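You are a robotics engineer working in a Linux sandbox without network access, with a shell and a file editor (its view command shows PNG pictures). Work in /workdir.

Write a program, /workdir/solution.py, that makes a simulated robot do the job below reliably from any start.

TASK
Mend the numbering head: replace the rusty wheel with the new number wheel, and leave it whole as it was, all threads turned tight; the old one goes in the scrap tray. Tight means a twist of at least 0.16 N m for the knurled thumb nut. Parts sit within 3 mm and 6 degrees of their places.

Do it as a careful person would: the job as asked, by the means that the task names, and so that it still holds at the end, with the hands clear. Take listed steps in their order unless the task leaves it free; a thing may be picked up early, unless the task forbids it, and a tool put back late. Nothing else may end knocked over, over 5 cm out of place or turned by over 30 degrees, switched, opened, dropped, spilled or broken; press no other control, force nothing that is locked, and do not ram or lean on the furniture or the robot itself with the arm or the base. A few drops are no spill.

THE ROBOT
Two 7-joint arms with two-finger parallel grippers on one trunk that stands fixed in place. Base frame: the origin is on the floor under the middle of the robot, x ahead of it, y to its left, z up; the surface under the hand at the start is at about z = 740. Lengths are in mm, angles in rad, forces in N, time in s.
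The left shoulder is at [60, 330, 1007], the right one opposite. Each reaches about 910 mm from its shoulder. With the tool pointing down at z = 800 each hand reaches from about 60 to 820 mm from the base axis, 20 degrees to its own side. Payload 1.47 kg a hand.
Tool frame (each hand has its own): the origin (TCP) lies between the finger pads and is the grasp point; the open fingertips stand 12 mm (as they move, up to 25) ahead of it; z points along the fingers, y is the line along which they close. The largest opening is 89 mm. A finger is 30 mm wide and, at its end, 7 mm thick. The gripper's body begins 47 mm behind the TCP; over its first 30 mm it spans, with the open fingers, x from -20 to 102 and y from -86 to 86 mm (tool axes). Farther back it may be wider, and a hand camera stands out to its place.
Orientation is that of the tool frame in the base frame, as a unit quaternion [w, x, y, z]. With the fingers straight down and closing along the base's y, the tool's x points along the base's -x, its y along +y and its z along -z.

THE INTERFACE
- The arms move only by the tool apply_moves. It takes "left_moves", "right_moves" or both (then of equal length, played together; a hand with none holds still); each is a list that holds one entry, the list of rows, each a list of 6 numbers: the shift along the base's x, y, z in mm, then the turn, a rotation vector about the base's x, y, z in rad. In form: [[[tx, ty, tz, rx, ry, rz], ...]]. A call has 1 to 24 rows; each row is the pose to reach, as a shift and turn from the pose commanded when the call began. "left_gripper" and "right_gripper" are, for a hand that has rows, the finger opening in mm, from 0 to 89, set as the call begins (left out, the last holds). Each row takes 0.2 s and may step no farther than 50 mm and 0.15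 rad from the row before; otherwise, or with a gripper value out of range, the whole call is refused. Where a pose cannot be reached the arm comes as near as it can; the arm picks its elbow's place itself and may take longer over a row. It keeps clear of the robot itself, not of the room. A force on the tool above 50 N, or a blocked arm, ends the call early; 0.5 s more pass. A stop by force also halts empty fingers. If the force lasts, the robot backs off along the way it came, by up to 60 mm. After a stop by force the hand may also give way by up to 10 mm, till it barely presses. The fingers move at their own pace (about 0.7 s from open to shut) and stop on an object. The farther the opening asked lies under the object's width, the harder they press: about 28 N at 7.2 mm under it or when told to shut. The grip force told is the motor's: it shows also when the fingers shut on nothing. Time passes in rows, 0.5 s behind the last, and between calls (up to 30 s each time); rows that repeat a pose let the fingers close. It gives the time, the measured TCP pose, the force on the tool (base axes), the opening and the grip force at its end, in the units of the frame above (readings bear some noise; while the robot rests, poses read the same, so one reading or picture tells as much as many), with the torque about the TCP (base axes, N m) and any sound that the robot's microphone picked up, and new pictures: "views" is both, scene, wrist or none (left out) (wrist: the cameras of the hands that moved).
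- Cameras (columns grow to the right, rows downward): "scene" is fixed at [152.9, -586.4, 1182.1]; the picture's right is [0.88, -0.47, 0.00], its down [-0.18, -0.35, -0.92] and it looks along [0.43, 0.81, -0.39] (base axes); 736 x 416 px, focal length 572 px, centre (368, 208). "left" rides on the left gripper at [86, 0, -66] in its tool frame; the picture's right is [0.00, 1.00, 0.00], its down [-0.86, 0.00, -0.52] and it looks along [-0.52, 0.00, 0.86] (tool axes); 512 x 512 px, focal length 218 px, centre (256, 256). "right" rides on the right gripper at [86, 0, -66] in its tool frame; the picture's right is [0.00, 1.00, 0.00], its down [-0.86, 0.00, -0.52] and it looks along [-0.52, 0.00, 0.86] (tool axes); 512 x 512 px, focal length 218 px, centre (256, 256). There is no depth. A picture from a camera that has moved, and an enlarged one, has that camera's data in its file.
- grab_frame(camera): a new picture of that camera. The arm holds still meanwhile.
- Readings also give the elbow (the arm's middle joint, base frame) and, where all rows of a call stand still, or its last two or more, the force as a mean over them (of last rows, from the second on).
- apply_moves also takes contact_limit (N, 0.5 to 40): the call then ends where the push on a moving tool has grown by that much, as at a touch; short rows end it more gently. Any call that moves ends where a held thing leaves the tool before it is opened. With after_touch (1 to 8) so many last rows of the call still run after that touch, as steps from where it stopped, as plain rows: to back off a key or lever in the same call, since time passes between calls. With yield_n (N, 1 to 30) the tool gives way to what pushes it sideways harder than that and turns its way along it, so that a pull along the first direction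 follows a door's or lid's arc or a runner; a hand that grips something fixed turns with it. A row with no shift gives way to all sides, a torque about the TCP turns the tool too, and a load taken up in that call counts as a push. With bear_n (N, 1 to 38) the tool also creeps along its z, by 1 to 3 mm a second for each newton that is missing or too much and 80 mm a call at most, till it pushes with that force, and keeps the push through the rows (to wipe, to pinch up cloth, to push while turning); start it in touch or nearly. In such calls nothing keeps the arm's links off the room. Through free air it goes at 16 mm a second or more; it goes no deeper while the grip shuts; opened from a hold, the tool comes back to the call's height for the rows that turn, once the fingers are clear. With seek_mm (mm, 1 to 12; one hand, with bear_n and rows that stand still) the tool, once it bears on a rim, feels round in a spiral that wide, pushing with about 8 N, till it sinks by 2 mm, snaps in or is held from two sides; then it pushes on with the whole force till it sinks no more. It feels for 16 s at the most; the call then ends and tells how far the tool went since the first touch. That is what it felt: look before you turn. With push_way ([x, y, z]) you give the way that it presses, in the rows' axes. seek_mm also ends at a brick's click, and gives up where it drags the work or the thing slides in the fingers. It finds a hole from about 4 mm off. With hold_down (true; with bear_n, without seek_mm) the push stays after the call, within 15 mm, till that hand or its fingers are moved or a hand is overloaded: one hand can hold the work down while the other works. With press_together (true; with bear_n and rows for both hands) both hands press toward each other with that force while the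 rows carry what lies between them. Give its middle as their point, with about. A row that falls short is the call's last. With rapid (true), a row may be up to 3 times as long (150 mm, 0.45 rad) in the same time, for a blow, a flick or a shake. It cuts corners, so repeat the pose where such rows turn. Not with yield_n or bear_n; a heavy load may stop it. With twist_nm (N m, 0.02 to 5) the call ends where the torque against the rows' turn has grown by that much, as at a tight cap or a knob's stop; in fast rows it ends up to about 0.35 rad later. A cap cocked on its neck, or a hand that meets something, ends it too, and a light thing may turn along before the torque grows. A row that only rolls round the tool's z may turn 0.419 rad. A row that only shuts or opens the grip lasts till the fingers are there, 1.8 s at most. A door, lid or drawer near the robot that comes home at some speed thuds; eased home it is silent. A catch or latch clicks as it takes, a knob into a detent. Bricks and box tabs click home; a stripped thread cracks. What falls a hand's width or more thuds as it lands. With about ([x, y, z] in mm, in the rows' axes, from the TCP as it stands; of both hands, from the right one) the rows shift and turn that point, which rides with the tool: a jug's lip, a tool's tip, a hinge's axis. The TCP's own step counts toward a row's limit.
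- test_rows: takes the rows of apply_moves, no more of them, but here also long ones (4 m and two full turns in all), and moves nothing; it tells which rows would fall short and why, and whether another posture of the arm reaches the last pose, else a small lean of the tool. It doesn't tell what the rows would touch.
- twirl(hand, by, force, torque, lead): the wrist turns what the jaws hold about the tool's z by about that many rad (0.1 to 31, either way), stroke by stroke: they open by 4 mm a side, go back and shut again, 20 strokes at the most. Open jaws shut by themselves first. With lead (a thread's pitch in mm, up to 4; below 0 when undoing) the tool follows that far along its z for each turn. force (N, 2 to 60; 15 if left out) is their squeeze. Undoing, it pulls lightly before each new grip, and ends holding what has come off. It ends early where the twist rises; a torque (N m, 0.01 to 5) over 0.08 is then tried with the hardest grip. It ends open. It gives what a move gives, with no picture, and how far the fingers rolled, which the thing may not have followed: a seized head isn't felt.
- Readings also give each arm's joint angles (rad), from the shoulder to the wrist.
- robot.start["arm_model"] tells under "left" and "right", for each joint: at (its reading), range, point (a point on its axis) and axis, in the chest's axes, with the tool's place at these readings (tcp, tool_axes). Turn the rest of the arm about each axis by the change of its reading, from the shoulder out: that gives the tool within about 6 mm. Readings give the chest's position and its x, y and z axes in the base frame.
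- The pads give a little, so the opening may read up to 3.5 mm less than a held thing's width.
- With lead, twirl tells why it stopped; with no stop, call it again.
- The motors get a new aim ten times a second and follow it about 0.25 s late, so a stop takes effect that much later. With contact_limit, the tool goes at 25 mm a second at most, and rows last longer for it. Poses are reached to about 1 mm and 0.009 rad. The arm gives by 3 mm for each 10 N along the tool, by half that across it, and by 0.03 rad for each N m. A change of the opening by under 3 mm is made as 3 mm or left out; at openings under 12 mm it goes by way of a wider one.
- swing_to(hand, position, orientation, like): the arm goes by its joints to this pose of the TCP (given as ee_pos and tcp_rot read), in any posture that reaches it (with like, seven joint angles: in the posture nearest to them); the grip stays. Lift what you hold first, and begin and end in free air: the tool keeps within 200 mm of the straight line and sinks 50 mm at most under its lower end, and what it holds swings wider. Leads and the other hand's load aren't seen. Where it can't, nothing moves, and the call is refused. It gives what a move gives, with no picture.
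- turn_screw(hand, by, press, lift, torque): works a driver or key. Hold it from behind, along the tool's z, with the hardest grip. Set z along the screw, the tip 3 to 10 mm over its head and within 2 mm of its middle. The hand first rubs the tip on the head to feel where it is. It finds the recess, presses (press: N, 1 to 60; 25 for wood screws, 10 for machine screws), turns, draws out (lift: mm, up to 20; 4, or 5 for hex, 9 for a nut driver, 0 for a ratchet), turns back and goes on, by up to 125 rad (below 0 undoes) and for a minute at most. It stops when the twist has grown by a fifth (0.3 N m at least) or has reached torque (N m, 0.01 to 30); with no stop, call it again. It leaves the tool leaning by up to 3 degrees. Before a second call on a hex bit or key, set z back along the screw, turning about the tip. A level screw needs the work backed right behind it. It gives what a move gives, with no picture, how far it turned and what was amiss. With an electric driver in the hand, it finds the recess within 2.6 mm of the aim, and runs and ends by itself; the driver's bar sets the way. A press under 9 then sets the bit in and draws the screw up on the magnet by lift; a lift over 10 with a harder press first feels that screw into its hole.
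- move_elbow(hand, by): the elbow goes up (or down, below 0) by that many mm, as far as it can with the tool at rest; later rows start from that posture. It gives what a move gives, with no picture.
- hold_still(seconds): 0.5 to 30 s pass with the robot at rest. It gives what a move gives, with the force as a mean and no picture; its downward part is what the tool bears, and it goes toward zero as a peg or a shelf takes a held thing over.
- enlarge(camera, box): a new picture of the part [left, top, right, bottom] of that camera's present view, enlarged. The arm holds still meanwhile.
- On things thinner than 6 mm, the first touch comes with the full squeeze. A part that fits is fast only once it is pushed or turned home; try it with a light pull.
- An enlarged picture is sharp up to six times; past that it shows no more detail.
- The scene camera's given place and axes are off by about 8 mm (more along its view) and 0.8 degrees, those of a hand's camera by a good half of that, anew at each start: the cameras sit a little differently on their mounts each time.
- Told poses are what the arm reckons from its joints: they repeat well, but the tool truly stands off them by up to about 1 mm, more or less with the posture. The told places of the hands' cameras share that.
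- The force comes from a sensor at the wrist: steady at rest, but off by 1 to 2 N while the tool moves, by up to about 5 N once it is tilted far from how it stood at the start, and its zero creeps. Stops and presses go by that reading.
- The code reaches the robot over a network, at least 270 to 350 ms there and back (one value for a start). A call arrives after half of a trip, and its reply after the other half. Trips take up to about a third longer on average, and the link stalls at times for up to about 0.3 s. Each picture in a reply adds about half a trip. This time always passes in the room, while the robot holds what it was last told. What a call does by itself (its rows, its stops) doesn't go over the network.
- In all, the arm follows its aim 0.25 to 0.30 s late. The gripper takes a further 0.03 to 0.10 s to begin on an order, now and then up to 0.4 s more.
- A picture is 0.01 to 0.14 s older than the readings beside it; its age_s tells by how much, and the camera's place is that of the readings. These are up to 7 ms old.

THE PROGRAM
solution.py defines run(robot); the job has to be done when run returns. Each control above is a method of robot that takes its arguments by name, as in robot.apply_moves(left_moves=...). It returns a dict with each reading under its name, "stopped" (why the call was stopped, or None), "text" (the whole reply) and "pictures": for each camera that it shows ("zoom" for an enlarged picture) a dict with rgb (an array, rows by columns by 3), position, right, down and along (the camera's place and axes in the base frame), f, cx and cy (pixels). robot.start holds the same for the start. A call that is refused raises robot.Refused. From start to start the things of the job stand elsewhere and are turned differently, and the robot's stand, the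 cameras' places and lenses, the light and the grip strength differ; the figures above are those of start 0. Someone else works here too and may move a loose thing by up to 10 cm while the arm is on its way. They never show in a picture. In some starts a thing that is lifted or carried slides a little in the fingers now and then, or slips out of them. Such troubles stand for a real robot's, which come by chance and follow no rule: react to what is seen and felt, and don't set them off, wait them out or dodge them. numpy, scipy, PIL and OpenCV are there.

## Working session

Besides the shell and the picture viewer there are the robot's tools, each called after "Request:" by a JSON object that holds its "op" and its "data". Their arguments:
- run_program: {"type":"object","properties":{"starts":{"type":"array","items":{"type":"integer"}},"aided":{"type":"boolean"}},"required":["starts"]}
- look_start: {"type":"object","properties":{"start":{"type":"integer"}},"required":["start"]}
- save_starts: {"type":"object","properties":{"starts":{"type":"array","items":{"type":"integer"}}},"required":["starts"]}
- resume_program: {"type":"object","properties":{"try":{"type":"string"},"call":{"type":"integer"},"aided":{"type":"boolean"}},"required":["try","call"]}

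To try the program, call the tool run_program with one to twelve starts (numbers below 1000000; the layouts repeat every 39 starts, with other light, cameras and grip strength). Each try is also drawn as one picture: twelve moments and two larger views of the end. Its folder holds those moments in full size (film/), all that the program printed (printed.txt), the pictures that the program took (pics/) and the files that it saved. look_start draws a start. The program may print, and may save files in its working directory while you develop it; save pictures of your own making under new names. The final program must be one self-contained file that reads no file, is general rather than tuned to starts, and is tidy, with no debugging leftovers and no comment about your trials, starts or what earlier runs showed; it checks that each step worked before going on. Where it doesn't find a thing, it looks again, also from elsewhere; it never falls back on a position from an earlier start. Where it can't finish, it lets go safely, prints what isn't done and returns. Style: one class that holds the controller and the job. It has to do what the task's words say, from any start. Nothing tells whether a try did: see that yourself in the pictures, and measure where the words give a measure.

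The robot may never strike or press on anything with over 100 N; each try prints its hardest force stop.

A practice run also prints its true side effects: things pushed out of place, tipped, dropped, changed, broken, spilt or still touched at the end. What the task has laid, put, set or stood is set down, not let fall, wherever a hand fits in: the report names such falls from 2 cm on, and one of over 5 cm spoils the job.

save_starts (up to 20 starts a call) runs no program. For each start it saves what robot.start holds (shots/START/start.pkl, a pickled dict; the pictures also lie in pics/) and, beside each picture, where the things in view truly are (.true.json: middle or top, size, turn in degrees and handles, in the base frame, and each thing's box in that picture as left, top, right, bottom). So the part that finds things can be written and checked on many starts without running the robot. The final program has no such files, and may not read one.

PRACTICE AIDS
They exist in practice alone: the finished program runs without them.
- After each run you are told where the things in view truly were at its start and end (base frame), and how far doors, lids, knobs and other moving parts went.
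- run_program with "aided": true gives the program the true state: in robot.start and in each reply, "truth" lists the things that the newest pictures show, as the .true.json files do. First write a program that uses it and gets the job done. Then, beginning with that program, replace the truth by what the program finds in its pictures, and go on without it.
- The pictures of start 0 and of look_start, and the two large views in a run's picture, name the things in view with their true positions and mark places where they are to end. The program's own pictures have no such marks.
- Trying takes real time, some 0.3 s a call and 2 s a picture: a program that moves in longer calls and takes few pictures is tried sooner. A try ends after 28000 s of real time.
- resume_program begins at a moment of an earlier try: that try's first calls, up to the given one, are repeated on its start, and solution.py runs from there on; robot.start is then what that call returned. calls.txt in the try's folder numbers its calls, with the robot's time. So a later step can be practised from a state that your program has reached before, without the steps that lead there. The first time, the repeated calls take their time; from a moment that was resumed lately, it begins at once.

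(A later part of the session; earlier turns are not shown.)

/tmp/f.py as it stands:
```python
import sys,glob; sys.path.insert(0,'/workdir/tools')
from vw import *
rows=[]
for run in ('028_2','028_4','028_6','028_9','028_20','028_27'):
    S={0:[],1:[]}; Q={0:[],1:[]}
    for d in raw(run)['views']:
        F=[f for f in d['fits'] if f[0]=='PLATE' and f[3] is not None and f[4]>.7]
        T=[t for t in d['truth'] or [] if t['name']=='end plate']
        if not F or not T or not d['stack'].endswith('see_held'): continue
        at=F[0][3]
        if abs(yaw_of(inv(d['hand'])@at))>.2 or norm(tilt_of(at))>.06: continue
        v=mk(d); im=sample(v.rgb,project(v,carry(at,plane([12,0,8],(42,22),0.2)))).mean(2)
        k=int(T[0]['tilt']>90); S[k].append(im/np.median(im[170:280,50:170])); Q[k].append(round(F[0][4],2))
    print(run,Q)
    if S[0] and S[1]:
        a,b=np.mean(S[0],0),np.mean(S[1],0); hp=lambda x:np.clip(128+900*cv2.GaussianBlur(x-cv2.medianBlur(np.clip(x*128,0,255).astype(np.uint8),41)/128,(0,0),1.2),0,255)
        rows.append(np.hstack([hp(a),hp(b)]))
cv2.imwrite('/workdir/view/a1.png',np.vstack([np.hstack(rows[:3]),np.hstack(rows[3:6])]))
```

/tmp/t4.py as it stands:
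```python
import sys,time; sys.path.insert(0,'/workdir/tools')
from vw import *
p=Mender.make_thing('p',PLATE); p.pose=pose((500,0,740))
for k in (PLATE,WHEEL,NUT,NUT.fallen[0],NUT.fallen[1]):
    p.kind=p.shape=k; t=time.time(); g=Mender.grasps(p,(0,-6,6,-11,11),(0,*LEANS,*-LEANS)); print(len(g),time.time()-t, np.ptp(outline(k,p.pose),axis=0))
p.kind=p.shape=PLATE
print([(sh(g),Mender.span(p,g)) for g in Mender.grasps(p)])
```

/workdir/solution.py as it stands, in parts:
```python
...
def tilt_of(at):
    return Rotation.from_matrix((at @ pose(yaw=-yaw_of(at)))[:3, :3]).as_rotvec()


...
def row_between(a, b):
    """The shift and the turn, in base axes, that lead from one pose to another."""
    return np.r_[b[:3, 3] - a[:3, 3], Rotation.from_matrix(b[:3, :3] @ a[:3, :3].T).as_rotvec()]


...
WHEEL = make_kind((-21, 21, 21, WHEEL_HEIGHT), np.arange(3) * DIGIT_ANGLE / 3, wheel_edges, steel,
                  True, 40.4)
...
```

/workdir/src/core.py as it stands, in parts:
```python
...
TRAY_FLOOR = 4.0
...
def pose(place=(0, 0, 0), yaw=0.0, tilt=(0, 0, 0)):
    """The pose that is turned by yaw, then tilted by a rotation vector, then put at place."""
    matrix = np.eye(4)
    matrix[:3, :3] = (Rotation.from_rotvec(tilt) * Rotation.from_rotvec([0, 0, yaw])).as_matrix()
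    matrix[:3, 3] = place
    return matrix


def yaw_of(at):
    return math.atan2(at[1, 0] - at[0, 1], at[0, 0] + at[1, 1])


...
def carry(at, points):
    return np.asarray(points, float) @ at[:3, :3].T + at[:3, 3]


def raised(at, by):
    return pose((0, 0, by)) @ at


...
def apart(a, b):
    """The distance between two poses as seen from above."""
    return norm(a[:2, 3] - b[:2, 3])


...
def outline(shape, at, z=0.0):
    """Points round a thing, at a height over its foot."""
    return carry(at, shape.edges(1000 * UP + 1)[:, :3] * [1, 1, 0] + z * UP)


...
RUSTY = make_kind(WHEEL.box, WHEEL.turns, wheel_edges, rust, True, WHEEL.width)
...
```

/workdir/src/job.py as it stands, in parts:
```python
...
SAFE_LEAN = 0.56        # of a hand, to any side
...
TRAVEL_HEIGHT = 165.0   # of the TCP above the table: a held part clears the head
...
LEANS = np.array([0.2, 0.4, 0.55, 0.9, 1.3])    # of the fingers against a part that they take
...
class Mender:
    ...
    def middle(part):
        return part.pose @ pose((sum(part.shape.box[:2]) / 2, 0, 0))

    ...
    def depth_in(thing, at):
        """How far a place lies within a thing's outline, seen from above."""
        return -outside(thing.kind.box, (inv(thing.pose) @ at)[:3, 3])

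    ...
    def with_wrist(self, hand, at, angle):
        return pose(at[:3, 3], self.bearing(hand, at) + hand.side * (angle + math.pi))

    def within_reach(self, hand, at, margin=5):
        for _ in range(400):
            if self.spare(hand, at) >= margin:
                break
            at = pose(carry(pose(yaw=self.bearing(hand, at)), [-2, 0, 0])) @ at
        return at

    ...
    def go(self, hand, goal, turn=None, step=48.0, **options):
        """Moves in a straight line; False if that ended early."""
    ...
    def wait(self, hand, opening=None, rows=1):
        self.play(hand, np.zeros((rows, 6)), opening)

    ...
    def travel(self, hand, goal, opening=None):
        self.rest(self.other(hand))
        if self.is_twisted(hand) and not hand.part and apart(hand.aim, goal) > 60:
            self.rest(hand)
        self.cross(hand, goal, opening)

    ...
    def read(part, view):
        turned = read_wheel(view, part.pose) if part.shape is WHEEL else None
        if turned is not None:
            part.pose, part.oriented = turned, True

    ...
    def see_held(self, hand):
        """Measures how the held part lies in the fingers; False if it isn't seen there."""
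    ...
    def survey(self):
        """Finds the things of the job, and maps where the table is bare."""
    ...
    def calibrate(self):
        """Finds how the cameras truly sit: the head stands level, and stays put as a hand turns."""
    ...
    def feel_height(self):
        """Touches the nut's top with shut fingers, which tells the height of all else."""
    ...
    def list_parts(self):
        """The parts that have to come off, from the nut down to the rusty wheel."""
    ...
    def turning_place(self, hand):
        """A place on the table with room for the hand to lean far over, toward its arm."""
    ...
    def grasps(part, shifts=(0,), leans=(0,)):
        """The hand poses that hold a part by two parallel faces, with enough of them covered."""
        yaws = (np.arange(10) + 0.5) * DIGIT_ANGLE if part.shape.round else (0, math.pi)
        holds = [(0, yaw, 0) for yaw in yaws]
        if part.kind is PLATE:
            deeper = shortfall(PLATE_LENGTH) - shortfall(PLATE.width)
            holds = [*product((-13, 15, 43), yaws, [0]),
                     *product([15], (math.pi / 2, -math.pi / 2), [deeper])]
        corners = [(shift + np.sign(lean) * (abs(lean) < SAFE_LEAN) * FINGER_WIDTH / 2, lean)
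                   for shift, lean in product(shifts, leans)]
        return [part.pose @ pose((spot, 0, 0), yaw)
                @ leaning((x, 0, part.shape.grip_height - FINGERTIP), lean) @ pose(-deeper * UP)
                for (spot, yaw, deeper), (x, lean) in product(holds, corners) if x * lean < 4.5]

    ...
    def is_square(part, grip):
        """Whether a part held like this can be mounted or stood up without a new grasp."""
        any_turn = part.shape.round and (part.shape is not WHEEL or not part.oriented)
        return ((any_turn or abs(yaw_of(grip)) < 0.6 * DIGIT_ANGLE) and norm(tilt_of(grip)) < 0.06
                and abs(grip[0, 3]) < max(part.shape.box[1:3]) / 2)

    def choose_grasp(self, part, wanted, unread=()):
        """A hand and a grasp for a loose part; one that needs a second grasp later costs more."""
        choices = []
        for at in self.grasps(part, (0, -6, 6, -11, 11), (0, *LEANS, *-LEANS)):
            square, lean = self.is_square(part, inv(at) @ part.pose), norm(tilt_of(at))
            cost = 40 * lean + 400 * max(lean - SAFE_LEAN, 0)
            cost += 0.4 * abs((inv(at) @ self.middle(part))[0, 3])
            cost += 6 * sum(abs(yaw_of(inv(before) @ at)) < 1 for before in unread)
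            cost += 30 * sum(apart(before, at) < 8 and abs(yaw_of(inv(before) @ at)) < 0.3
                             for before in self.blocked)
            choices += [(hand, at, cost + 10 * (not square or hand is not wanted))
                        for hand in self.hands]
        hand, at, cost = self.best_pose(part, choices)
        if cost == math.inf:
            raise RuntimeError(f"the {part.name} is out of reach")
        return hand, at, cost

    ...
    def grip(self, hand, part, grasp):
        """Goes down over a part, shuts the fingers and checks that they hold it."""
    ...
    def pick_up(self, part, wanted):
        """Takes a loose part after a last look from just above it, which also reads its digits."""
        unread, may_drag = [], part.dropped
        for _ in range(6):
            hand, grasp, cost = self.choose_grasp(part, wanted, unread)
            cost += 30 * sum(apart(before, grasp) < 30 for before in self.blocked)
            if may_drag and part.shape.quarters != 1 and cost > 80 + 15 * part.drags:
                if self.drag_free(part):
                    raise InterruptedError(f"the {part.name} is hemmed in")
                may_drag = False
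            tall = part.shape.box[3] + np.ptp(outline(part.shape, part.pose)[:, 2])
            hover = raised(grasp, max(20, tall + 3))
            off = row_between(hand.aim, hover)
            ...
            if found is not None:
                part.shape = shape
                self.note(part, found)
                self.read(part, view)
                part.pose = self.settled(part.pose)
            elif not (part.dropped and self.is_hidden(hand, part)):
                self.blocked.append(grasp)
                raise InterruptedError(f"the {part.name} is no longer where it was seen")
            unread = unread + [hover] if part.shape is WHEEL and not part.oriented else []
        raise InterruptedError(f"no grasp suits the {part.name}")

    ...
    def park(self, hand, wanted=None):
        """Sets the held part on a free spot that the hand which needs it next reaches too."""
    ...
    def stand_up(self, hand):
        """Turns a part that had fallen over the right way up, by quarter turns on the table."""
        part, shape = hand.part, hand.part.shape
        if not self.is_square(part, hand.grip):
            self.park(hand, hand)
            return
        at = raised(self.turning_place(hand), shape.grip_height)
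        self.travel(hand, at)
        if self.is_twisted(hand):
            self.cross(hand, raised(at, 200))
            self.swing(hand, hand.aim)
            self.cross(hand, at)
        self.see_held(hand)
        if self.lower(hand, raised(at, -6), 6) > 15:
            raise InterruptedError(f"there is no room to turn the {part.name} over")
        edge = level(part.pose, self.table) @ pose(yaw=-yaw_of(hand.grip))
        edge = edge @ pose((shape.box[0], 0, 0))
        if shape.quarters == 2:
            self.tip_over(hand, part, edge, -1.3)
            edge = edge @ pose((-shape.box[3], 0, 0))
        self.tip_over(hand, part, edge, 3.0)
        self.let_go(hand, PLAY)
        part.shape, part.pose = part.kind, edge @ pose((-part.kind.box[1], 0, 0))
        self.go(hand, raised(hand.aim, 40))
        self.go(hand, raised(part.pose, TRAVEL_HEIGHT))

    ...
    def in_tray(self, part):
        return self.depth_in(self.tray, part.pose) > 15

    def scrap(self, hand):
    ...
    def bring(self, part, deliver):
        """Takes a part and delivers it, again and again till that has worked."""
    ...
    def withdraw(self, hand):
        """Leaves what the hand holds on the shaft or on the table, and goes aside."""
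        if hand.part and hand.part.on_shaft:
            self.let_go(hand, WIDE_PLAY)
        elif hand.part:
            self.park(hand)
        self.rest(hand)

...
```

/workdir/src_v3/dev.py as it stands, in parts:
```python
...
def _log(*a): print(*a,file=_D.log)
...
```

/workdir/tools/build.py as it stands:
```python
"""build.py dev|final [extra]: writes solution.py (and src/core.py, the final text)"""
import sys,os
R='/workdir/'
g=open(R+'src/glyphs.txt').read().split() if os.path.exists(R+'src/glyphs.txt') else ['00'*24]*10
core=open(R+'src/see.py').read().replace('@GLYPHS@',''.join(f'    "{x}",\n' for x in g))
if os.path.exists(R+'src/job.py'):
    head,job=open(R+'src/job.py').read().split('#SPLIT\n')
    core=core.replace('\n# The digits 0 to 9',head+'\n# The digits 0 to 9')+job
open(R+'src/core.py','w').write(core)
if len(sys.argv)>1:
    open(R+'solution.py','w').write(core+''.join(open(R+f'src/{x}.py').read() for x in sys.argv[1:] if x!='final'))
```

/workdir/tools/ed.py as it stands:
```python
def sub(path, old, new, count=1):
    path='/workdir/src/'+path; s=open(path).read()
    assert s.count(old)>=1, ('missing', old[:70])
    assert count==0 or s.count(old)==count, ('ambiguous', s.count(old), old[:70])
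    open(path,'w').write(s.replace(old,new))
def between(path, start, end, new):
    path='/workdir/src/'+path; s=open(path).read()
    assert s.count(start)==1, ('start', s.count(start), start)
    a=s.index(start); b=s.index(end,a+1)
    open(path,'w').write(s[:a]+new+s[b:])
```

View /workdir/view/a1.png

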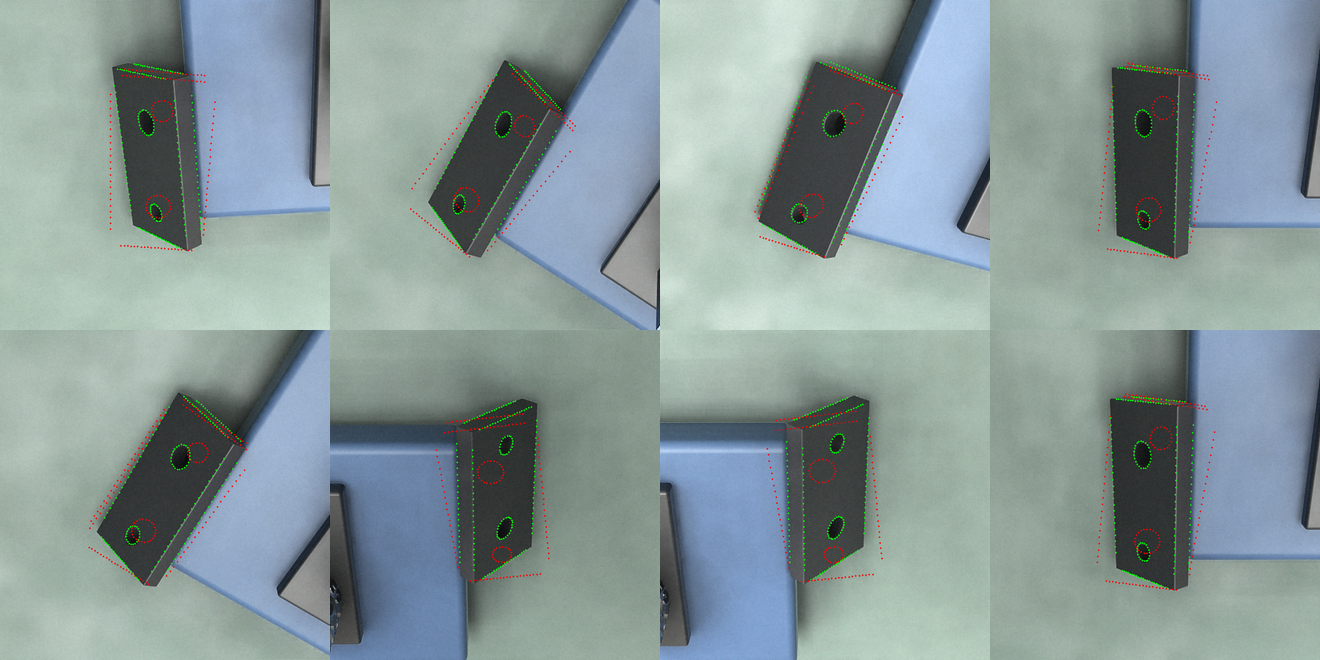

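```bash
cd /workdir && sed -i "s/not d\['stack'\].endswith('see_held')/'see_held' not in d['stack']/" /tmp/f.py && python3 /tmp/f.py | sed 's/np.float64//g'
```

```text
028_2 {0: [(0.86), (0.88), (0.91)], 1: [(0.86), (0.9), (0.86), (0.84), (0.91)]}
028_4 {0: [(0.85), (0.84), (0.9), (0.83), (0.92)], 1: [(0.85), (0.82), (0.81), (0.79)]}
028_6 {0: [(0.84), (0.86), (0.89), (0.86)], 1: [(0.84), (0.86), (0.9), (0.86), (0.9)]}
028_9 {0: [(0.82), (0.88), (0.88), (0.77), (0.85)], 1: [(0.81), (0.92), (0.95), (0.77), (0.91)]}
028_20 {0: [(0.9), (0.9), (0.87), (0.93), (0.95), (0.93)], 1: [(0.84), (0.78), (0.88)]}
028_27 {0: [(0.84), (0.9), (0.94), (0.92)], 1: [(0.87), (0.85), (0.84), (0.92), (0.88)]}[ WARN:0@0.784] global loadsave.cpp:1063 imwrite_ Unsupported depth image for selected encoder is fallbacked to CV_8U.
```

View /workdir/view/a1.png

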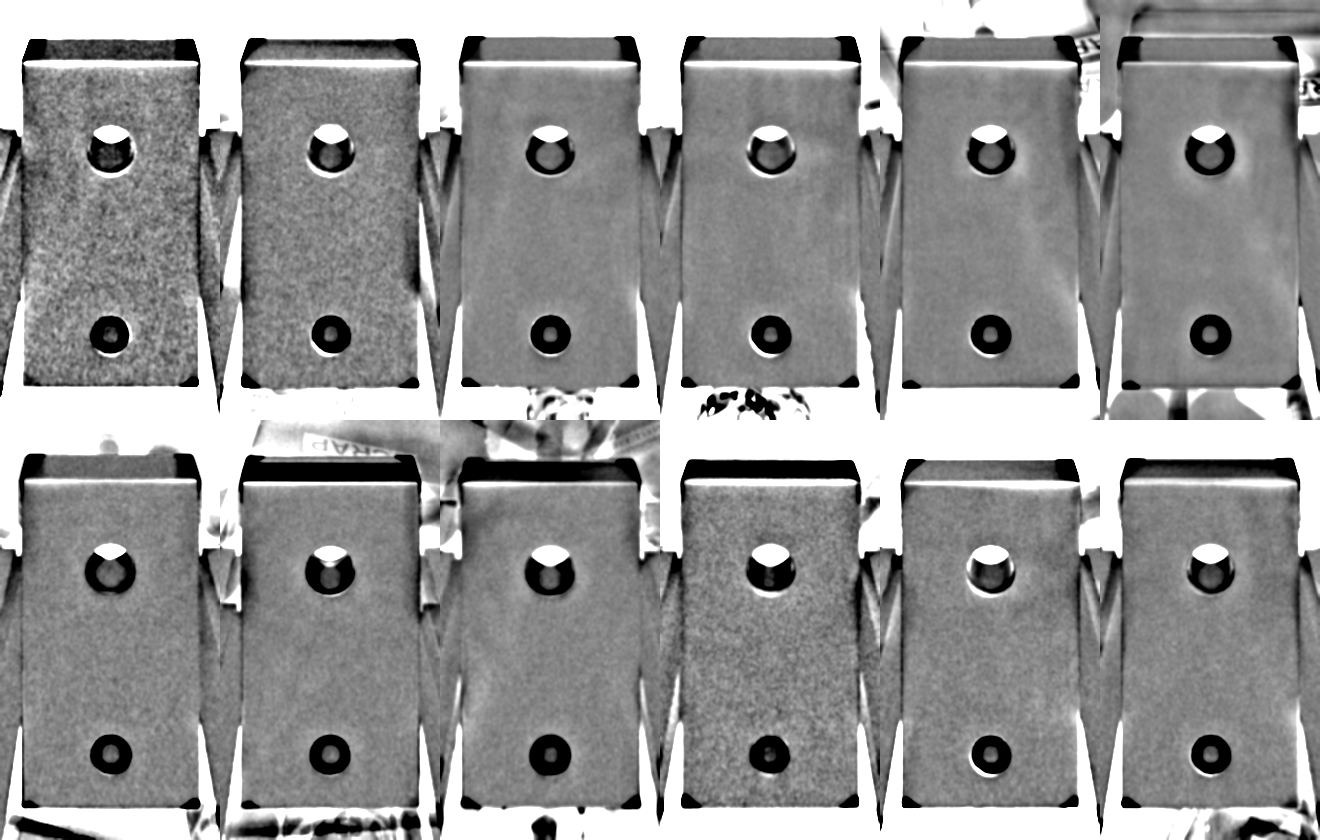

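```bash
cd /workdir
cat > /tmp/e.py <<'E'
import sys; sys.path.insert(0,'/workdir/tools')
from ed import *
sub('job.py','''        holds = [(0, yaw, 0) for yaw in yaws]
''','''        depths = (0, -0.6 * part.shape.box[3]) if part.shape.quarters == 1 else (0,)
        holds = product([0], yaws, depths)
''')
sub('job.py','''            holds = [*product((-13, 15, 43), yaws, [0]),''','''            holds = [*product((-13, 15, 43), yaws, depths),''')
sub('job.py','''            cost += 0.4 * abs((inv(at) @ self.middle(part))[0, 3])
''','''            aside, _, above = (inv(at) @ self.middle(part))[:3, 3]
            cost += 0.4 * abs(aside) + 0.2 * abs(above + part.shape.grip_height)
''')
sub('job.py','at = raised(self.turning_place(hand), shape.grip_height)','at = raised(self.turning_place(hand), -hand.grip[2, 3])')
sub('job.py','''        return self.depth_in(self.tray, part.pose) > 15
''','''        """Whether a part is within the tray's walls and touches its floor."""
        lowest = outline(part.shape, part.pose)[:, 2].min() - self.table
        return self.depth_in(self.tray, part.pose) > 6 and lowest < TRAY_FLOOR + 11
''')
E
python3 /tmp/e.py && cat > src/exp3.py <<'E'

class Exp(Dev):
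    """drops parts round the head and the tray"""
    def true(s,part):
        for cam in ('scene','left','right'):
            for t in s.robot.grab_frame(camera=cam).get('truth',[]):
                if 'centre' in t and t['name'][:3]==part.name.replace('thumb','knurl')[:3]:
                    c=carry(inv((s.tray if part.kind is RUSTY else s.head).pose),t['centre']); return '%.0f,%.0f,%.0f/%.0f'%(*c,t['tilt'])
    def got(s,hand):
        part=hand.part
        if hand is s.worker and s.see_held(hand) and s.is_square(part,hand.grip): return True
        s.park(hand); return False
    def drop(s,hand,rng):
        part=hand.part; a=rng.uniform(0,math.tau); r=rng.uniform(15,95); c=s.head.pose
        if part.kind is RUSTY: c,r=s.tray.pose,rng.uniform(35,75)
        at=s.with_wrist(hand,c@pose((r*math.cos(a),r*math.sin(a),TRAVEL_HEIGHT)),rng.uniform(-2.7,2.7))
        if rng.random()<0.5: at=pose(at[:3,3],yaw_of(s.head.pose))
        try:
            s.travel(hand,at); at=hand.aim; hand.part=None; part.dropped=True
            if rng.random()<0.5: s.go(hand,s.within_reach(hand,pose((*rng.uniform(-70,70,2),0))@at),opening=part.kind.width+15)
            else: s.wait(hand,part.kind.width+15)
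            part.on_shaft=apart(part.pose,s.head.pose)<40; s.wait(hand,rows=4)
        except InterruptedError: pass
        t=s.true(part); _log('== DROP',part.name,t); _D.events.clear(); s.blocked.clear(); part.drags=0; print(t,end=' ')
    def series(s,part,n,rng):
        print(part.name[:3],end=': ')
        try:
            for k in range(n):
                if part.kind is RUSTY:
                    s.in_tray=lambda p:False; s.bring(part,lambda h:s.drop(h,rng) or True); del s.in_tray; s.bring(part,s.scrap); print('>',s.true(part),end=' ')
                else:
                    if k==0: s.bring(part,s.got)
                    s.drop(s.worker,rng); s.bring(part,s.got)
                print(f'ok{len(_D.events) or ""};',end=' ')
            if part.kind is not RUSTY: s.bring(part,s.park)
        except RuntimeError as e:
            print('FAIL',_D.calls,str(e)[-22:]); _log('== FAIL',e); vars(s).pop('in_tray',0)
            for h in s.hands: s.withdraw(h)
    def mend(s):
        s.survey(); s.calibrate(); s.feel_height(); rng=np.random.default_rng(int(s.head.pose[0,3]*1000))
        nut,plate,top,rusty=s.list_parts()
        s.series(nut,4,rng); s.bring(plate,s.park); s.bring(top,s.park); s.series(rusty,3,rng); s.series(s.new,5,rng)
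        print(); _D.events.clear(); s.to_do=[]; raise RuntimeError('end')
Dev=Exp
E
python3 tools/build.py dev exp3; python3 /tmp/t4.py | head -5; grep -n "DROP\|SETBACK" data/r/028_9/log.txt | tail -12; grep -n "SETBACK" data/r/028_*/log.txt | grep -v "wheel\|UP" | cut -c8-110
```

```text
248 0.012537717819213867 [66. 36.  0.]
310 0.015532732009887695 [41.69 40.42  0.  ]
310 0.015485763549804688 [28.49 28.49  0.  ]
310 0.015461206436157227 [28.49 28.49  0.  ]
124 0.00624847412109375 [17.  28.5  0. ]
437:== DROP plate 4 70,171,4/0
472:== DROP plate 5 10,-92,4/180
533:== DROP plate 6 -12,89,4/0
674:== DROP wheel 0 -70,-18,6/0
731:== DROP wheel 1 -70,36,20/90
754:== SETBACK the hand met something on its way to the new wheel
796:== SETBACK the hand met something on its way to the new wheel
819:== SETBACK the hand met something on its way to the new wheel
841:== SETBACK the hand met something on its way to the new wheel
866:== SETBACK UP1
902:== SETBACK UP1
954:== DROP wheel 2 87,-48,6/0
028_0/log.txt:139:== SETBACK the end plate slipped from the fingers
028_0/log.txt:187:== SETBACK the end plate slipped from the fingers
028_0/log.txt:290:== SETBACK the end plate slipped from the fingers
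028_4/log.txt:378:== SETBACK the end plate is no longer where it was seen
028_6/log.txt:199:== SETBACK the end plate slipped from the fingers
028_6/log.txt:249:== SETBACK the end plate slipped from the fingers
028_6/log.txt:270:== SETBACK the end plate slipped from the fingers
028_6/log.txt:420:== SETBACK the end plate is hemmed in
028_9/log.txt:153:== SETBACK no grasp suits the end plate
028_9/log.txt:316:== SETBACK the end plate is hemmed in
028_9/log.txt:335:== SETBACK the end plate is hemmed in
028_9/log.txt:408:== SETBACK the end plate is hemmed in
```

```bash
cd /workdir && sed -n 115,153p data/r/028_9/log.txt | grep -v LOOK | sed -e 's/aim.*F/F/' -e 's/pick_up>pick_up>//' | cut -c1-110; echo; sed -n 866,902p data/r/028_9/log.txt | sed -e 's/aim.*F/F/' -e 's/stand_up>stand_up>//' | cut -c1-130 | head -24
```

```text
    FIT p20 PLATE q0.83 n56 [521.8 -75.0 763.1 y3.5 t0.3,0.9]
== find None
    BEST l [498.2 -76.6 788.9 y3.5 t0.3,0.9] 20.4
93 182s l cross [498.2 -77.2 905.1 y3.4 t0.2,0.7] F[-0.2 -0.5 -0.2] M0.01 o47.1 j0.1,1.6,-2.32 
94 187s l descend>lower [498.1 -75.7 808.6 y3.6 t0.2,0.7] F[-0.3 -0.4 -0.2] M0.0 o47.1 j0.0,1.7,-2.32 
    FIT p21 PLATE q0.92 n28 [521.7 -75.3 764.3 y3.3 t0.0,-0.1]
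    BEST l [537.0 -80.4 785.4 y93.3 t0.0,-0.1] 18.7
96 190s l cross>rise [498.7 -76.4 904.9 y3.6 t0.2,0.9] F[-0.1 -0.5 -0.3] M-0.01 o47.1 j0.1,1.5,-2.32 
97 193s l cross [537.5 -79.5 904.7 y93.7 t-0.2,-0.0] F[-0.7  0.  -0.3] M0.01 o77.1 j-0.2,1.4,-0.87 
98 198s l descend>lower [537.3 -80.2 805.2 y93.5 t-0.2,-0.0] F[-0.4 -0.4  0. ] M0.01 o77.1 j-0.2,1.5,-0.90 
    FIT p22 PLATE q0.92 n28 [522.0 -75.3 763.9 y3.4 t0.3,0.1]
    BEST l [537.7 -84.9 787.5 y93.3 t11.7,0.8] 22.3
100 201s l cross>rise [536.3 -80.5 905.0 y93.5 t-0.2,-0.0] F[-0.3 -0.4 -0.4] M0.0 o77.1 j-0.2,1.4,-0.87 
101 202s l cross [538.4 -84.8 905.4 y93.5 t11.5,0.8] F[-0.1 -0.4 -0.4] M-0.01 o77.1 j-0.2,1.1,-0.79 
102 207s l descend>lower [537.3 -84.6 807.3 y93.5 t11.5,0.8] F[-0.4 -0.4 -0.2] M-0.01 o77.1 j-0.2,1.2,-0.77 
    FIT p23 PLATE q0.95 n4 [521.8 -75.4 763.8 y3.4 t0.2,0.2]
    BEST l [498.0 -76.9 789.3 y3.4 t0.2,0.2] 19.7
104 210s l cross>rise [537.8 -84.9 905.2 y93.5 t11.5,0.8] F[-0.5 -0.6  0. ] M-0.03 o77.1 j-0.2,1.1,-0.80 
105 213s l cross [497.9 -76.4 904.7 y3.4 t-0.0,0.1] F[-0.4 -0.3 -0.4] M0.0 o47.1 j0.1,1.6,-2.31 
106 218s l descend>lower [497.8 -77.0 809.1 y3.7 t-0.0,0.1] F[-0.3 -0.4 -0.2] M0.01 o47.1 j0.1,1.7,-2.30 
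    FIT p24 PLATE q0.92 n28 [521.6 -75.3 764.1 y3.3 t0.1,-0.1]
    BEST l [536.9 -80.5 785.2 y93.3 t0.1,-0.1] 21.5
108 221s l cross>rise [498.3 -76.6 904.9 y3.7 t-0.1,0.1] F[-0.4 -0.1 -0.4] M-0.01 o47.1 j0.1,1.6,-2.31 
109 224s l cross [537.0 -80.9 904.9 y93.5 t0.0,-0.2] F[-0.3 -0.4 -0.2] M0.01 o77.1 j-0.2,1.4,-0.87 
110 229s l descend>lower [536.7 -80.7 805.0 y93.2 t0.1,-0.1] F[-0.4 -0.2 -0.1] M-0.01 o77.1 j-0.2,1.5,-0.88 
    FIT p25 PLATE q0.94 n4 [522.1 -75.4 763.7 y3.4 t0.2,0.2]
    BEST l [537.8 -85.0 787.3 y93.4 t11.7,0.8] 23.2
112 232s l cross>rise [536.7 -80.7 905.5 y93.2 t0.0,-0.2] F[-0.3 -0.2 -0.2] M0.0 o77.1 j-0.2,1.4,-0.87 
113 233s l cross [538.1 -85.1 906.0 y93.3 t11.6,0.7] F[-0.3 -0.1 -0.1] M-0.02 o77.1 j-0.2,1.1,-0.80 
114 238s l descend>lower [537.7 -85.3 806.8 y93.3 t11.7,0.8] F[-0.3 -0.3 -0.1] M-0.01 o77.1 j-0.2,1.2,-0.78 
    FIT p26 PLATE q0.96 n4 [522.2 -75.2 763.8 y3.4 t0.1,0.2]
== SETBACK no grasp suits the end plate

== SETBACK UP1
536   LOOK p152 r park>park>see_held>look_at
    FIT p152 WHEEL1 q0.88 n42 [476.8 5.6 878.0 y171.1 t-0.6,-0.0]
537 1203s r park>park>set_down>cross [552.7 -171.7 904.7 y-38.1 t0.6,-0.4] F[ 0.   0.8 -1. ] M0.0 o42.9 j0.4,2.0,-2.10 
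538 1205s r park>park>set_down [552.4 -171.5 798.4 y-38.0 t0.4,-0.5] F[ 0.2  0.7 -0.8] M0.0 o42.9 j0.4,2.1,-2.02 
539 1208s r park>park>set_down>lower [552.9 -171.4 766.8 y-38.0 t0.4,-0.5] F[0.5 0.7 0.5] M0.0 o42.9 j0.3,2.1,-1.99 CONTACT
540 1209s r park>park>set_down>lower [552.7 -171.1 766.7 y-37.9 t0.5,-0.4] F[0.2 1.1 0.6] M0.0 o42.9 j0.3,2.1,-1.99 CONTACT
541 1210s r park>park>set_down>let_go>wait [552.8 -171.3 766.6 y-38.1 t0.4,-0.5] F[0.1 0.8 0.4] M0.0 o51.7 j0.3,2.1,-1.99 
542 1212s r park>park>set_down>rise [551.9 -171.6 904.5 y-38.1 t0.4,-0.5] F[0.  0.7 0.3] M0.0 o51.7 j0.4,2.0,-2.09 
== park True
== stand_up None
== FIND new wheel real 1739
    BEST l [560.1 -176.0 765.5 y148.6 t0.0,0.0] 4.8
543 1215s r find>find>rest>cross [439.3 -460.7 1080.3 y-55.5 t-0.1,0.1] F[-0.3  1.4  0.3] M0.0 o51.7 j0.0,2.0,-2.51 
544 1220s l find>find>cross [530.0 -43.2 940.2 y-172.5 t0.1,-0.1] F[-0.7 -0.6 -0.6] M0.01 o69.9 j0.8,1.5,1.08 
545 1222s l find>find>cross [552.9 -168.7 905.6 y148.5 t0.1,-0.0] F[-0.4 -0.6 -0.3] M0.0 o69.9 j0.8,0.7,0.43 
546   LOOK p153 l find>find>search>sight>spot
547   LOOK p154 l find>find>search>sight>look_at
    FIT p154 WHEEL q0.23 n21 None
    FIT p154 WHEEL2 q0.23 n21 None
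    FIT p154 WHEEL1 q0.82 n56 [559.9 -177.0 739.8 y147.8 t-0.1,-0.0]
== find None
    BEST l [559.9 -177.0 765.5 y147.8 t0.0,0.0] 3.5
548 1228s l pick_up>pick_up>cross [552.4 -170.2 904.7 y147.8 t0.1,-0.1] F[-0.6 -0.7 -0.8] M0.0 o52.1 j0.8,0.7,0.42 
```

```bash
cd /workdir && cat > /tmp/e.py <<'E'
import sys; sys.path.insert(0,'/workdir/tools')
from ed import *
between('job.py','    def choose_grasp(self','''            cost += 30 * sum(apart(before, at) < 8''','''    def choose_grasp(self, part, wanted, looks=()):
        """A hand and a grasp for a loose part; one that needs a second grasp later costs more.

        looks: where a hand has hovered. It moves on while digits are unread, and else stays.
        """
        choices = []
        for at in self.grasps(part, (0, -6, 6, -11, 11), (0, *LEANS, *-LEANS)):
            square, lean = self.is_square(part, inv(at) @ part.pose), norm(tilt_of(at))
            aside, _, above = (inv(at) @ self.middle(part))[:3, 3]
            cost = 40 * lean + 400 * max(lean - SAFE_LEAN, 0)
            cost += 0.4 * abs(aside) + 0.2 * abs(above + part.shape.grip_height)
            turns = [norm(row_between(before, at)[3:]) for before in looks]
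            if part.shape is WHEEL and not part.oriented:
                cost += 6 * sum(turn < 1 for turn in turns)
            elif turns and turns[-1] < 0.1:
                cost -= 3 * (len(looks) - 1)
''')
sub('job.py','unread, may_drag = [], part.dropped','looks, may_drag = [], part.dropped')
sub('job.py','self.choose_grasp(part, wanted, unread)','self.choose_grasp(part, wanted, looks)')
sub('job.py','''            unread = unread + [hover] if part.shape is WHEEL and not part.oriented else []
''','''            looks.append(hover)
''')
E
python3 /tmp/e.py && python3 tools/build.py dev exp3 && python3 -c "import ast;ast.parse(open('solution.py').read())"
```

```text
(no output)
```

Request:
{"op": "run_program", "data": {"starts": [1,5,10,17,23,28,32,37], "aided": true}}

```text
start 1: the program ran to its end; ended at 1376 s after 662 calls; force stops 0; side effects: nh nut on the floor; nh scrap was pushed out of place; nh scrap was dropped, not set down; nh worn was dropped, not set down; nh wheel3 was dropped, not set down; nh nut was dropped, not set down; picture: runs/029_start1/film.png
truly, at the start (base frame, mm): numbering head stand middle [594.0, -23.0, 796.0], turned -75.0 degrees; number wheel middle [587.0, -25.0, 778.0], turned -75.0 degrees; number wheel middle [587.0, -25.0, 790.0], turned -75.0 degrees; number wheel middle [587.0, -25.0, 802.0], turned -75.0 degrees; new number wheel middle [546.0, -281.0, 746.0], turned -21.0 degrees; number wheel middle [587.0, -25.0, 826.0], turned -75.0 degrees; end plate middle [601.0, -21.0, 836.0], turned -75.0 degrees; knurled thumb nut middle [587.0, -25.0, 849.0], turned -75.0 degrees; rusty wheel middle [587.0, -25.0, 814.0], turned -75.0 degrees; scrap top [737.0, 205.0, 744.0], turned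 -102.0 degrees; scrap tray middle [737.0, 205.0, 751.0], turned -102.0 degrees
truly, at the end (base frame, mm): numbering head stand middle [594.0, -23.0, 796.0], turned -75.0 degrees; number wheel middle [587.0, -25.0, 778.0], turned -75.0 degrees; number wheel middle [587.0, -25.0, 790.0], turned -75.0 degrees; number wheel middle [587.0, -25.0, 802.0], turned -75.0 degrees; new number wheel middle [584.0, 332.0, 746.0], turned -56.0 degrees; number wheel middle [537.0, 115.0, 746.0], turned -65.0 degrees; end plate middle [458.0, -54.0, 744.0], turned -88.0 degrees; rusty wheel middle [679.0, 213.0, 750.0], turned 159.0 degrees; scrap top [680.0, 213.0, 744.0], turned 107.0 degrees
thu: -213,-54,8/180 ok2; -131,-723,-304/81 FAIL 170  is nowhere to be seen
rus: 27,37,10/0 > 25,36,10/0 ok; 50,-32,10/0 > 19,27,10/0 ok; -99,7,6/0 > 2,-0,10/0 ok; new: -12,47,30/0 ok; 131,-8,6/180 ok2; 30,61,29/0 ok; None ok1; None ok1; 
Stopped: end. Not done: .

start 5: the program ran to its end; ended at 1440 s after 723 calls; force stops 0; side effects: nh worn was dropped, not set down; nh nut was dropped, not set down; nh wheel3 was dropped, not set down; picture: runs/029_start5/film.png
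truly, at the start (base frame, mm): numbering head stand middle [641.0, -214.0, 796.0], turned -90.0 degrees; number wheel middle [633.0, -214.0, 778.0], turned -90.0 degrees; number wheel middle [633.0, -214.0, 790.0], turned -90.0 degrees; number wheel middle [633.0, -214.0, 802.0], turned -90.0 degrees; new number wheel middle [575.0, 86.0, 746.0], turned -134.0 degrees; number wheel middle [633.0, -214.0, 826.0], turned -90.0 degrees; end plate middle [648.0, -214.0, 836.0], turned -90.0 degrees; knurled thumb nut middle [633.0, -214.0, 849.0], turned -90.0 degrees; rusty wheel middle [633.0, -214.0, 814.0], turned -90.0 degrees; scrap top [668.0, 238.0, 744.0], turned -99.0 degrees; scrap tray middle [668.0, 238.0, 751.0], turned -99.0 degrees
truly, at the end (base frame, mm): numbering head stand middle [641.0, -214.0, 796.0], turned -90.0 degrees; number wheel middle [633.0, -214.0, 778.0], turned -90.0 degrees; number wheel middle [633.0, -214.0, 790.0], turned -90.0 degrees; number wheel middle [633.0, -214.0, 802.0], turned -90.0 degrees; new number wheel middle [508.0, -88.0, 746.0], turned -98.0 degrees; number wheel middle [600.0, -364.0, 746.0], turned -107.0 degrees; end plate middle [497.0, -186.0, 744.0], turned -102.0 degrees; rusty wheel middle [662.0, 217.0, 750.0], turned 158.0 degrees; scrap top [668.0, 238.0, 744.0], turned -99.0 degrees
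thu: 13,40,37/162 ok4; None ok1; None ok1; -19,41,32/0 ok; rus: 90,97,6/0 > -1,-0,10/0 ok; 97,35,6/180 > -1,-1,10/180 ok; -0,23,10/180 > 2,23,10/180 ok; new: 18,-40,35/13 ok; 85,23,6/0 ok; None ok1; -112,-32,6/180 ok2; -97,15,11/156 ok2; 
Stopped: end. Not done: .

start 10: the program ran to its end; ended at 1816 s after 845 calls; force stops 0; side effects: nh nut was dropped, not set down; nh wheel3 was dropped, not set down; nh worn was dropped, not set down; picture: runs/029_start10/film.png
truly, at the start (base frame, mm): numbering head stand middle [604.0, -83.0, 796.0], turned -70.0 degrees; number wheel middle [597.0, -85.0, 778.0], turned -70.0 degrees; number wheel middle [597.0, -85.0, 790.0], turned -70.0 degrees; number wheel middle [597.0, -85.0, 802.0], turned -70.0 degrees; new number wheel middle [664.0, -209.0, 746.0], turned 61.0 degrees; number wheel middle [597.0, -85.0, 826.0], turned -70.0 degrees; end plate middle [611.0, -80.0, 836.0], turned -70.0 degrees; knurled thumb nut middle [597.0, -85.0, 849.0], turned -70.0 degrees; rusty wheel middle [597.0, -85.0, 814.0], turned -70.0 degrees; scrap top [626.0, 183.0, 744.0], turned -87.0 degrees; scrap tray middle [626.0, 183.0, 751.0], turned -87.0 degrees
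truly, at the end (base frame, mm): numbering head stand middle [604.0, -83.0, 796.0], turned -70.0 degrees; number wheel middle [596.0, -85.0, 778.0], turned -71.0 degrees; number wheel middle [596.0, -85.0, 790.0], turned -71.0 degrees; number wheel middle [596.0, -85.0, 802.0], turned -71.0 degrees; new number wheel middle [492.0, 207.0, 746.0], turned -155.0 degrees; number wheel middle [456.0, -9.0, 746.0], turned -73.0 degrees; end plate middle [461.0, -107.0, 744.0], turned -83.0 degrees; knurled thumb nut middle [536.0, 55.0, 748.0], turned 169.0 degrees; rusty wheel middle [624.0, 183.0, 750.0], turned 41.0 degrees; scrap top [626.0, 183.0, 744.0], turned -87.0 degrees
thu: -223,70,9/180 ok3; -131,70,9/180 ok1; -11,58,33/0 ok; 23,60,33/180 ok1; rus: -59,-147,7/0 > -0,-2,11/0 ok; -4,92,7/180 > None ok; -46,-116,7/0 > 2,0,11/0 ok; new: 4,-107,7/180 ok1; -6,-343,21/90 ok7; None ok1; -1,59,31/0 ok; -127,-8,12/14 ok1; 
Stopped: end. Not done: .

start 17: the program ran to its end; ended at 1133 s after 539 calls; force stops 0; side effects: nh nut on the floor; nh worn was dropped, not set down; nh nut was dropped, not set down; nh wheel3 was dropped, not set down; picture: runs/029_start17/film.png
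truly, at the start (base frame, mm): numbering head stand middle [686.0, -20.0, 796.0], turned -111.0 degrees; number wheel middle [678.0, -17.0, 778.0], turned -111.0 degrees; number wheel middle [678.0, -17.0, 790.0], turned -111.0 degrees; number wheel middle [678.0, -17.0, 802.0], turned -111.0 degrees; new number wheel middle [536.0, -148.0, 746.0], turned -35.0 degrees; number wheel middle [678.0, -17.0, 826.0], turned -111.0 degrees; end plate middle [692.0, -22.0, 836.0], turned -111.0 degrees; knurled thumb nut middle [678.0, -17.0, 849.0], turned -111.0 degrees; rusty wheel middle [678.0, -17.0, 814.0], turned -111.0 degrees; scrap top [640.0, 203.0, 744.0], turned -91.0 degrees; scrap tray middle [640.0, 203.0, 751.0], turned -91.0 degrees
truly, at the end (base frame, mm): numbering head stand middle [686.0, -20.0, 796.0], turned -111.0 degrees; number wheel middle [678.0, -17.0, 778.0], turned -111.0 degrees; number wheel middle [678.0, -17.0, 790.0], turned -111.0 degrees; number wheel middle [678.0, -17.0, 802.0], turned -111.0 degrees; new number wheel middle [628.0, -159.0, 746.0], turned 1.0 degrees; number wheel middle [476.0, 117.0, 746.0], turned -93.0 degrees; end plate middle [550.0, 31.0, 744.0], turned -100.0 degrees; rusty wheel middle [640.0, 205.0, 750.0], turned 0.0 degrees; scrap top [640.0, 204.0, 744.0], turned -91.0 degrees
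thu: -145,1533,-725/90 FAIL 103  is nowhere to be seen
rus: -77,-52,6/0 > -2,-1,10/0 ok; -12,32,10/180 > -12,31,10/180 ok; 96,-45,6/180 > 2,-1,10/180 ok; new: None ok1; -85,32,6/0 ok; 29,176,6/0 ok; -183,158,6/180 ok1; -2,-109,6/180 ok1; 
Stopped: end. Not done: .

start 23: the program ran to its end; ended at 1786 s after 837 calls; force stops 0; side effects: nh worn was dropped, not set down; nh wheel3 was dropped, not set down; picture: runs/029_start23/film.png
truly, at the start (base frame, mm): numbering head stand middle [652.0, -11.0, 796.0], turned -109.0 degrees; number wheel middle [645.0, -8.0, 778.0], turned -109.0 degrees; number wheel middle [645.0, -8.0, 790.0], turned -109.0 degrees; number wheel middle [645.0, -8.0, 802.0], turned -109.0 degrees; new number wheel middle [592.0, -269.0, 746.0], turned -146.0 degrees; number wheel middle [645.0, -8.0, 826.0], turned -109.0 degrees; end plate middle [659.0, -13.0, 836.0], turned -109.0 degrees; knurled thumb nut middle [645.0, -8.0, 849.0], turned -109.0 degrees; rusty wheel middle [645.0, -8.0, 814.0], turned -109.0 degrees; scrap top [718.0, 175.0, 744.0], turned -97.0 degrees; scrap tray middle [718.0, 175.0, 751.0], turned -97.0 degrees
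truly, at the end (base frame, mm): 
thu: 78,17,8/180 FAIL 366 s way to the thumb nut
rus: 76,117,30/0 > -3,1,10/0 ok; -26,-11,10/0 > -24,-16,10/0 ok; 37,108,19/49 > 21,-1,10/0 ok; new: None ok2; None ok1; None ok2; None ok2; None ok2; 
Stopped: end. Not done: .

start 28: the program ran to its end; ended at 1060 s after 532 calls; force stops 0; side effects: nh scrap was pushed out of place; nh worn was dropped, not set down; nh scrap was dropped, not set down; nh nut was dropped, not set down; nh wheel3 was dropped, not set down; picture: runs/029_start28/film.png
truly, at the start (base frame, mm): numbering head stand middle [705.0, -51.0, 796.0], turned -117.0 degrees; number wheel middle [698.0, -48.0, 778.0], turned -117.0 degrees; number wheel middle [698.0, -48.0, 790.0], turned -117.0 degrees; number wheel middle [698.0, -48.0, 802.0], turned -117.0 degrees; new number wheel middle [650.0, -243.0, 746.0], turned -69.0 degrees; number wheel middle [698.0, -48.0, 826.0], turned -117.0 degrees; end plate middle [711.0, -55.0, 836.0], turned -117.0 degrees; knurled thumb nut middle [698.0, -48.0, 849.0], turned -117.0 degrees; rusty wheel middle [698.0, -48.0, 814.0], turned -117.0 degrees; scrap top [707.0, 127.0, 744.0], turned -99.0 degrees; scrap tray middle [707.0, 127.0, 751.0], turned -99.0 degrees
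truly, at the end (base frame, mm): numbering head stand middle [705.0, -51.0, 796.0], turned -117.0 degrees; number wheel middle [698.0, -48.0, 778.0], turned -117.0 degrees; number wheel middle [698.0, -48.0, 790.0], turned -117.0 degrees; number wheel middle [698.0, -48.0, 802.0], turned -117.0 degrees; new number wheel middle [664.0, -264.0, 746.0], turned -168.0 degrees; number wheel middle [520.0, 68.0, 746.0], turned -100.0 degrees; end plate middle [578.0, -111.0, 744.0], turned -125.0 degrees; knurled thumb nut middle [547.0, -23.0, 748.0], turned 116.0 degrees; rusty wheel middle [632.0, 81.0, 750.0], turned -39.0 degrees; scrap top [634.0, 65.0, 744.0], turned 58.0 degrees
thu: -163,-10,7/0 ok; -38,-121,7/180 ok1; -96,53,7/0 ok; -79,66,7/0 ok; rus: None > -2,-2,9/180 ok; -4,30,9/180 > -8,32,9/180 ok; 66,67,9/180 > 15,-14,9/180 ok; new: -11,-52,29/0 ok; -7,-49,29/0 ok; 34,-115,5/0 ok; 25,-44,33/12 ok; -118,39,9/0 ok; 
Stopped: end. Not done: .

start 32: the program ran to its end; ended at 1259 s after 585 calls; force stops 0; side effects: nh worn was dropped, not set down; nh nut was dropped, not set down; nh wheel3 was dropped, not set down; picture: runs/029_start32/film.png
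truly, at the start (base frame, mm): numbering head stand middle [681.0, 170.0, 796.0], turned -51.0 degrees; number wheel middle [675.0, 165.0, 778.0], turned -51.0 degrees; number wheel middle [675.0, 165.0, 790.0], turned -51.0 degrees; number wheel middle [675.0, 165.0, 802.0], turned -51.0 degrees; new number wheel middle [752.0, -90.0, 746.0], turned -54.0 degrees; number wheel middle [675.0, 165.0, 826.0], turned -51.0 degrees; end plate middle [687.0, 175.0, 836.0], turned -51.0 degrees; knurled thumb nut middle [675.0, 165.0, 849.0], turned -51.0 degrees; rusty wheel middle [675.0, 165.0, 814.0], turned -51.0 degrees; scrap top [584.0, 405.0, 744.0], turned -76.0 degrees; scrap tray middle [584.0, 405.0, 751.0], turned -76.0 degrees
truly, at the end (base frame, mm): numbering head stand middle [681.0, 170.0, 796.0], turned -51.0 degrees; number wheel middle [675.0, 165.0, 778.0], turned -51.0 degrees; number wheel middle [675.0, 165.0, 790.0], turned -51.0 degrees; number wheel middle [675.0, 165.0, 802.0], turned -51.0 degrees; new number wheel middle [461.0, 69.0, 746.0], turned -44.0 degrees; number wheel middle [561.0, 265.0, 746.0], turned -44.0 degrees; end plate middle [574.0, 72.0, 744.0], turned -65.0 degrees; knurled thumb nut middle [581.0, 71.0, 756.0], turned -53.0 degrees; rusty wheel middle [581.0, 408.0, 750.0], turned -170.0 degrees; scrap top [583.0, 408.0, 744.0], turned -78.0 degrees; scrap tray middle [583.0, 408.0, 751.0], turned -78.0 degrees
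thu: -18,204,9/0 ok; 34,-41,33/0 ok; 23,-1,109/1 FAIL 175  is nowhere to be seen
rus: -18,-95,7/0 > 2,2,11/0 ok; 45,59,29/0 > 2,1,11/0 ok; 147,2,7/0 > -1,3,11/0 ok; new: -132,14,20/47 ok1; 109,-53,7/0 ok; -17,-58,31/0 ok; 56,159,7/180 ok1; -92,40,7/0 ok; 
Stopped: end. Not done: .

start 37: the program ran to its end; ended at 1306 s after 655 calls; force stops 0; side effects: nh worn was dropped, not set down; nh wheel3 was dropped, not set down; nh nut was dropped, not set down; picture: runs/029_start37/film.png
truly, at the start (base frame, mm): numbering head stand middle [682.0, -310.0, 796.0], turned 178.0 degrees; number wheel middle [682.0, -302.0, 778.0], turned 178.0 degrees; number wheel middle [682.0, -302.0, 790.0], turned 178.0 degrees; number wheel middle [682.0, -302.0, 802.0], turned 178.0 degrees; new number wheel middle [714.0, -484.0, 746.0], turned -131.0 degrees; number wheel middle [682.0, -302.0, 826.0], turned 178.0 degrees; end plate middle [681.0, -317.0, 836.0], turned 178.0 degrees; knurled thumb nut middle [682.0, -302.0, 849.0], turned 178.0 degrees; rusty wheel middle [682.0, -302.0, 814.0], turned 178.0 degrees; scrap top [740.0, -61.0, 744.0], turned -104.0 degrees; scrap tray middle [740.0, -61.0, 751.0], turned -104.0 degrees
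truly, at the end (base frame, mm): numbering head stand middle [682.0, -310.0, 796.0], turned 178.0 degrees; number wheel middle [682.0, -302.0, 778.0], turned 178.0 degrees; number wheel middle [682.0, -302.0, 790.0], turned 177.0 degrees; number wheel middle [682.0, -302.0, 802.0], turned 177.0 degrees; new number wheel middle [524.0, -140.0, 746.0], turned 177.0 degrees; number wheel middle [532.0, -360.0, 746.0], turned 172.0 degrees; end plate middle [625.0, -169.0, 744.0], turned -164.0 degrees; knurled thumb nut middle [531.0, -267.0, 748.0], turned 48.0 degrees; rusty wheel middle [766.0, -68.0, 750.0], turned 43.0 degrees; scrap top [742.0, -56.0, 744.0], turned -105.0 degrees
thu: 48,-37,33/6 ok; 49,-35,37/157 ok2; 37,-246,8/180 ok1; -31,46,32/0 ok; rus: 243,-37,6/0 > 19,-2,10/0 ok; 52,174,11/14 > 19,9,10/0 ok; -24,3,10/180 > -22,6,10/180 ok; new: -102,-8,6/180 ok3; -170,-37,10/12 ok; -221,-201,6/0 ok2; -102,-20,8/170 ok2; -5,68,30/0 ok; 
Stopped: end. Not done: .
```

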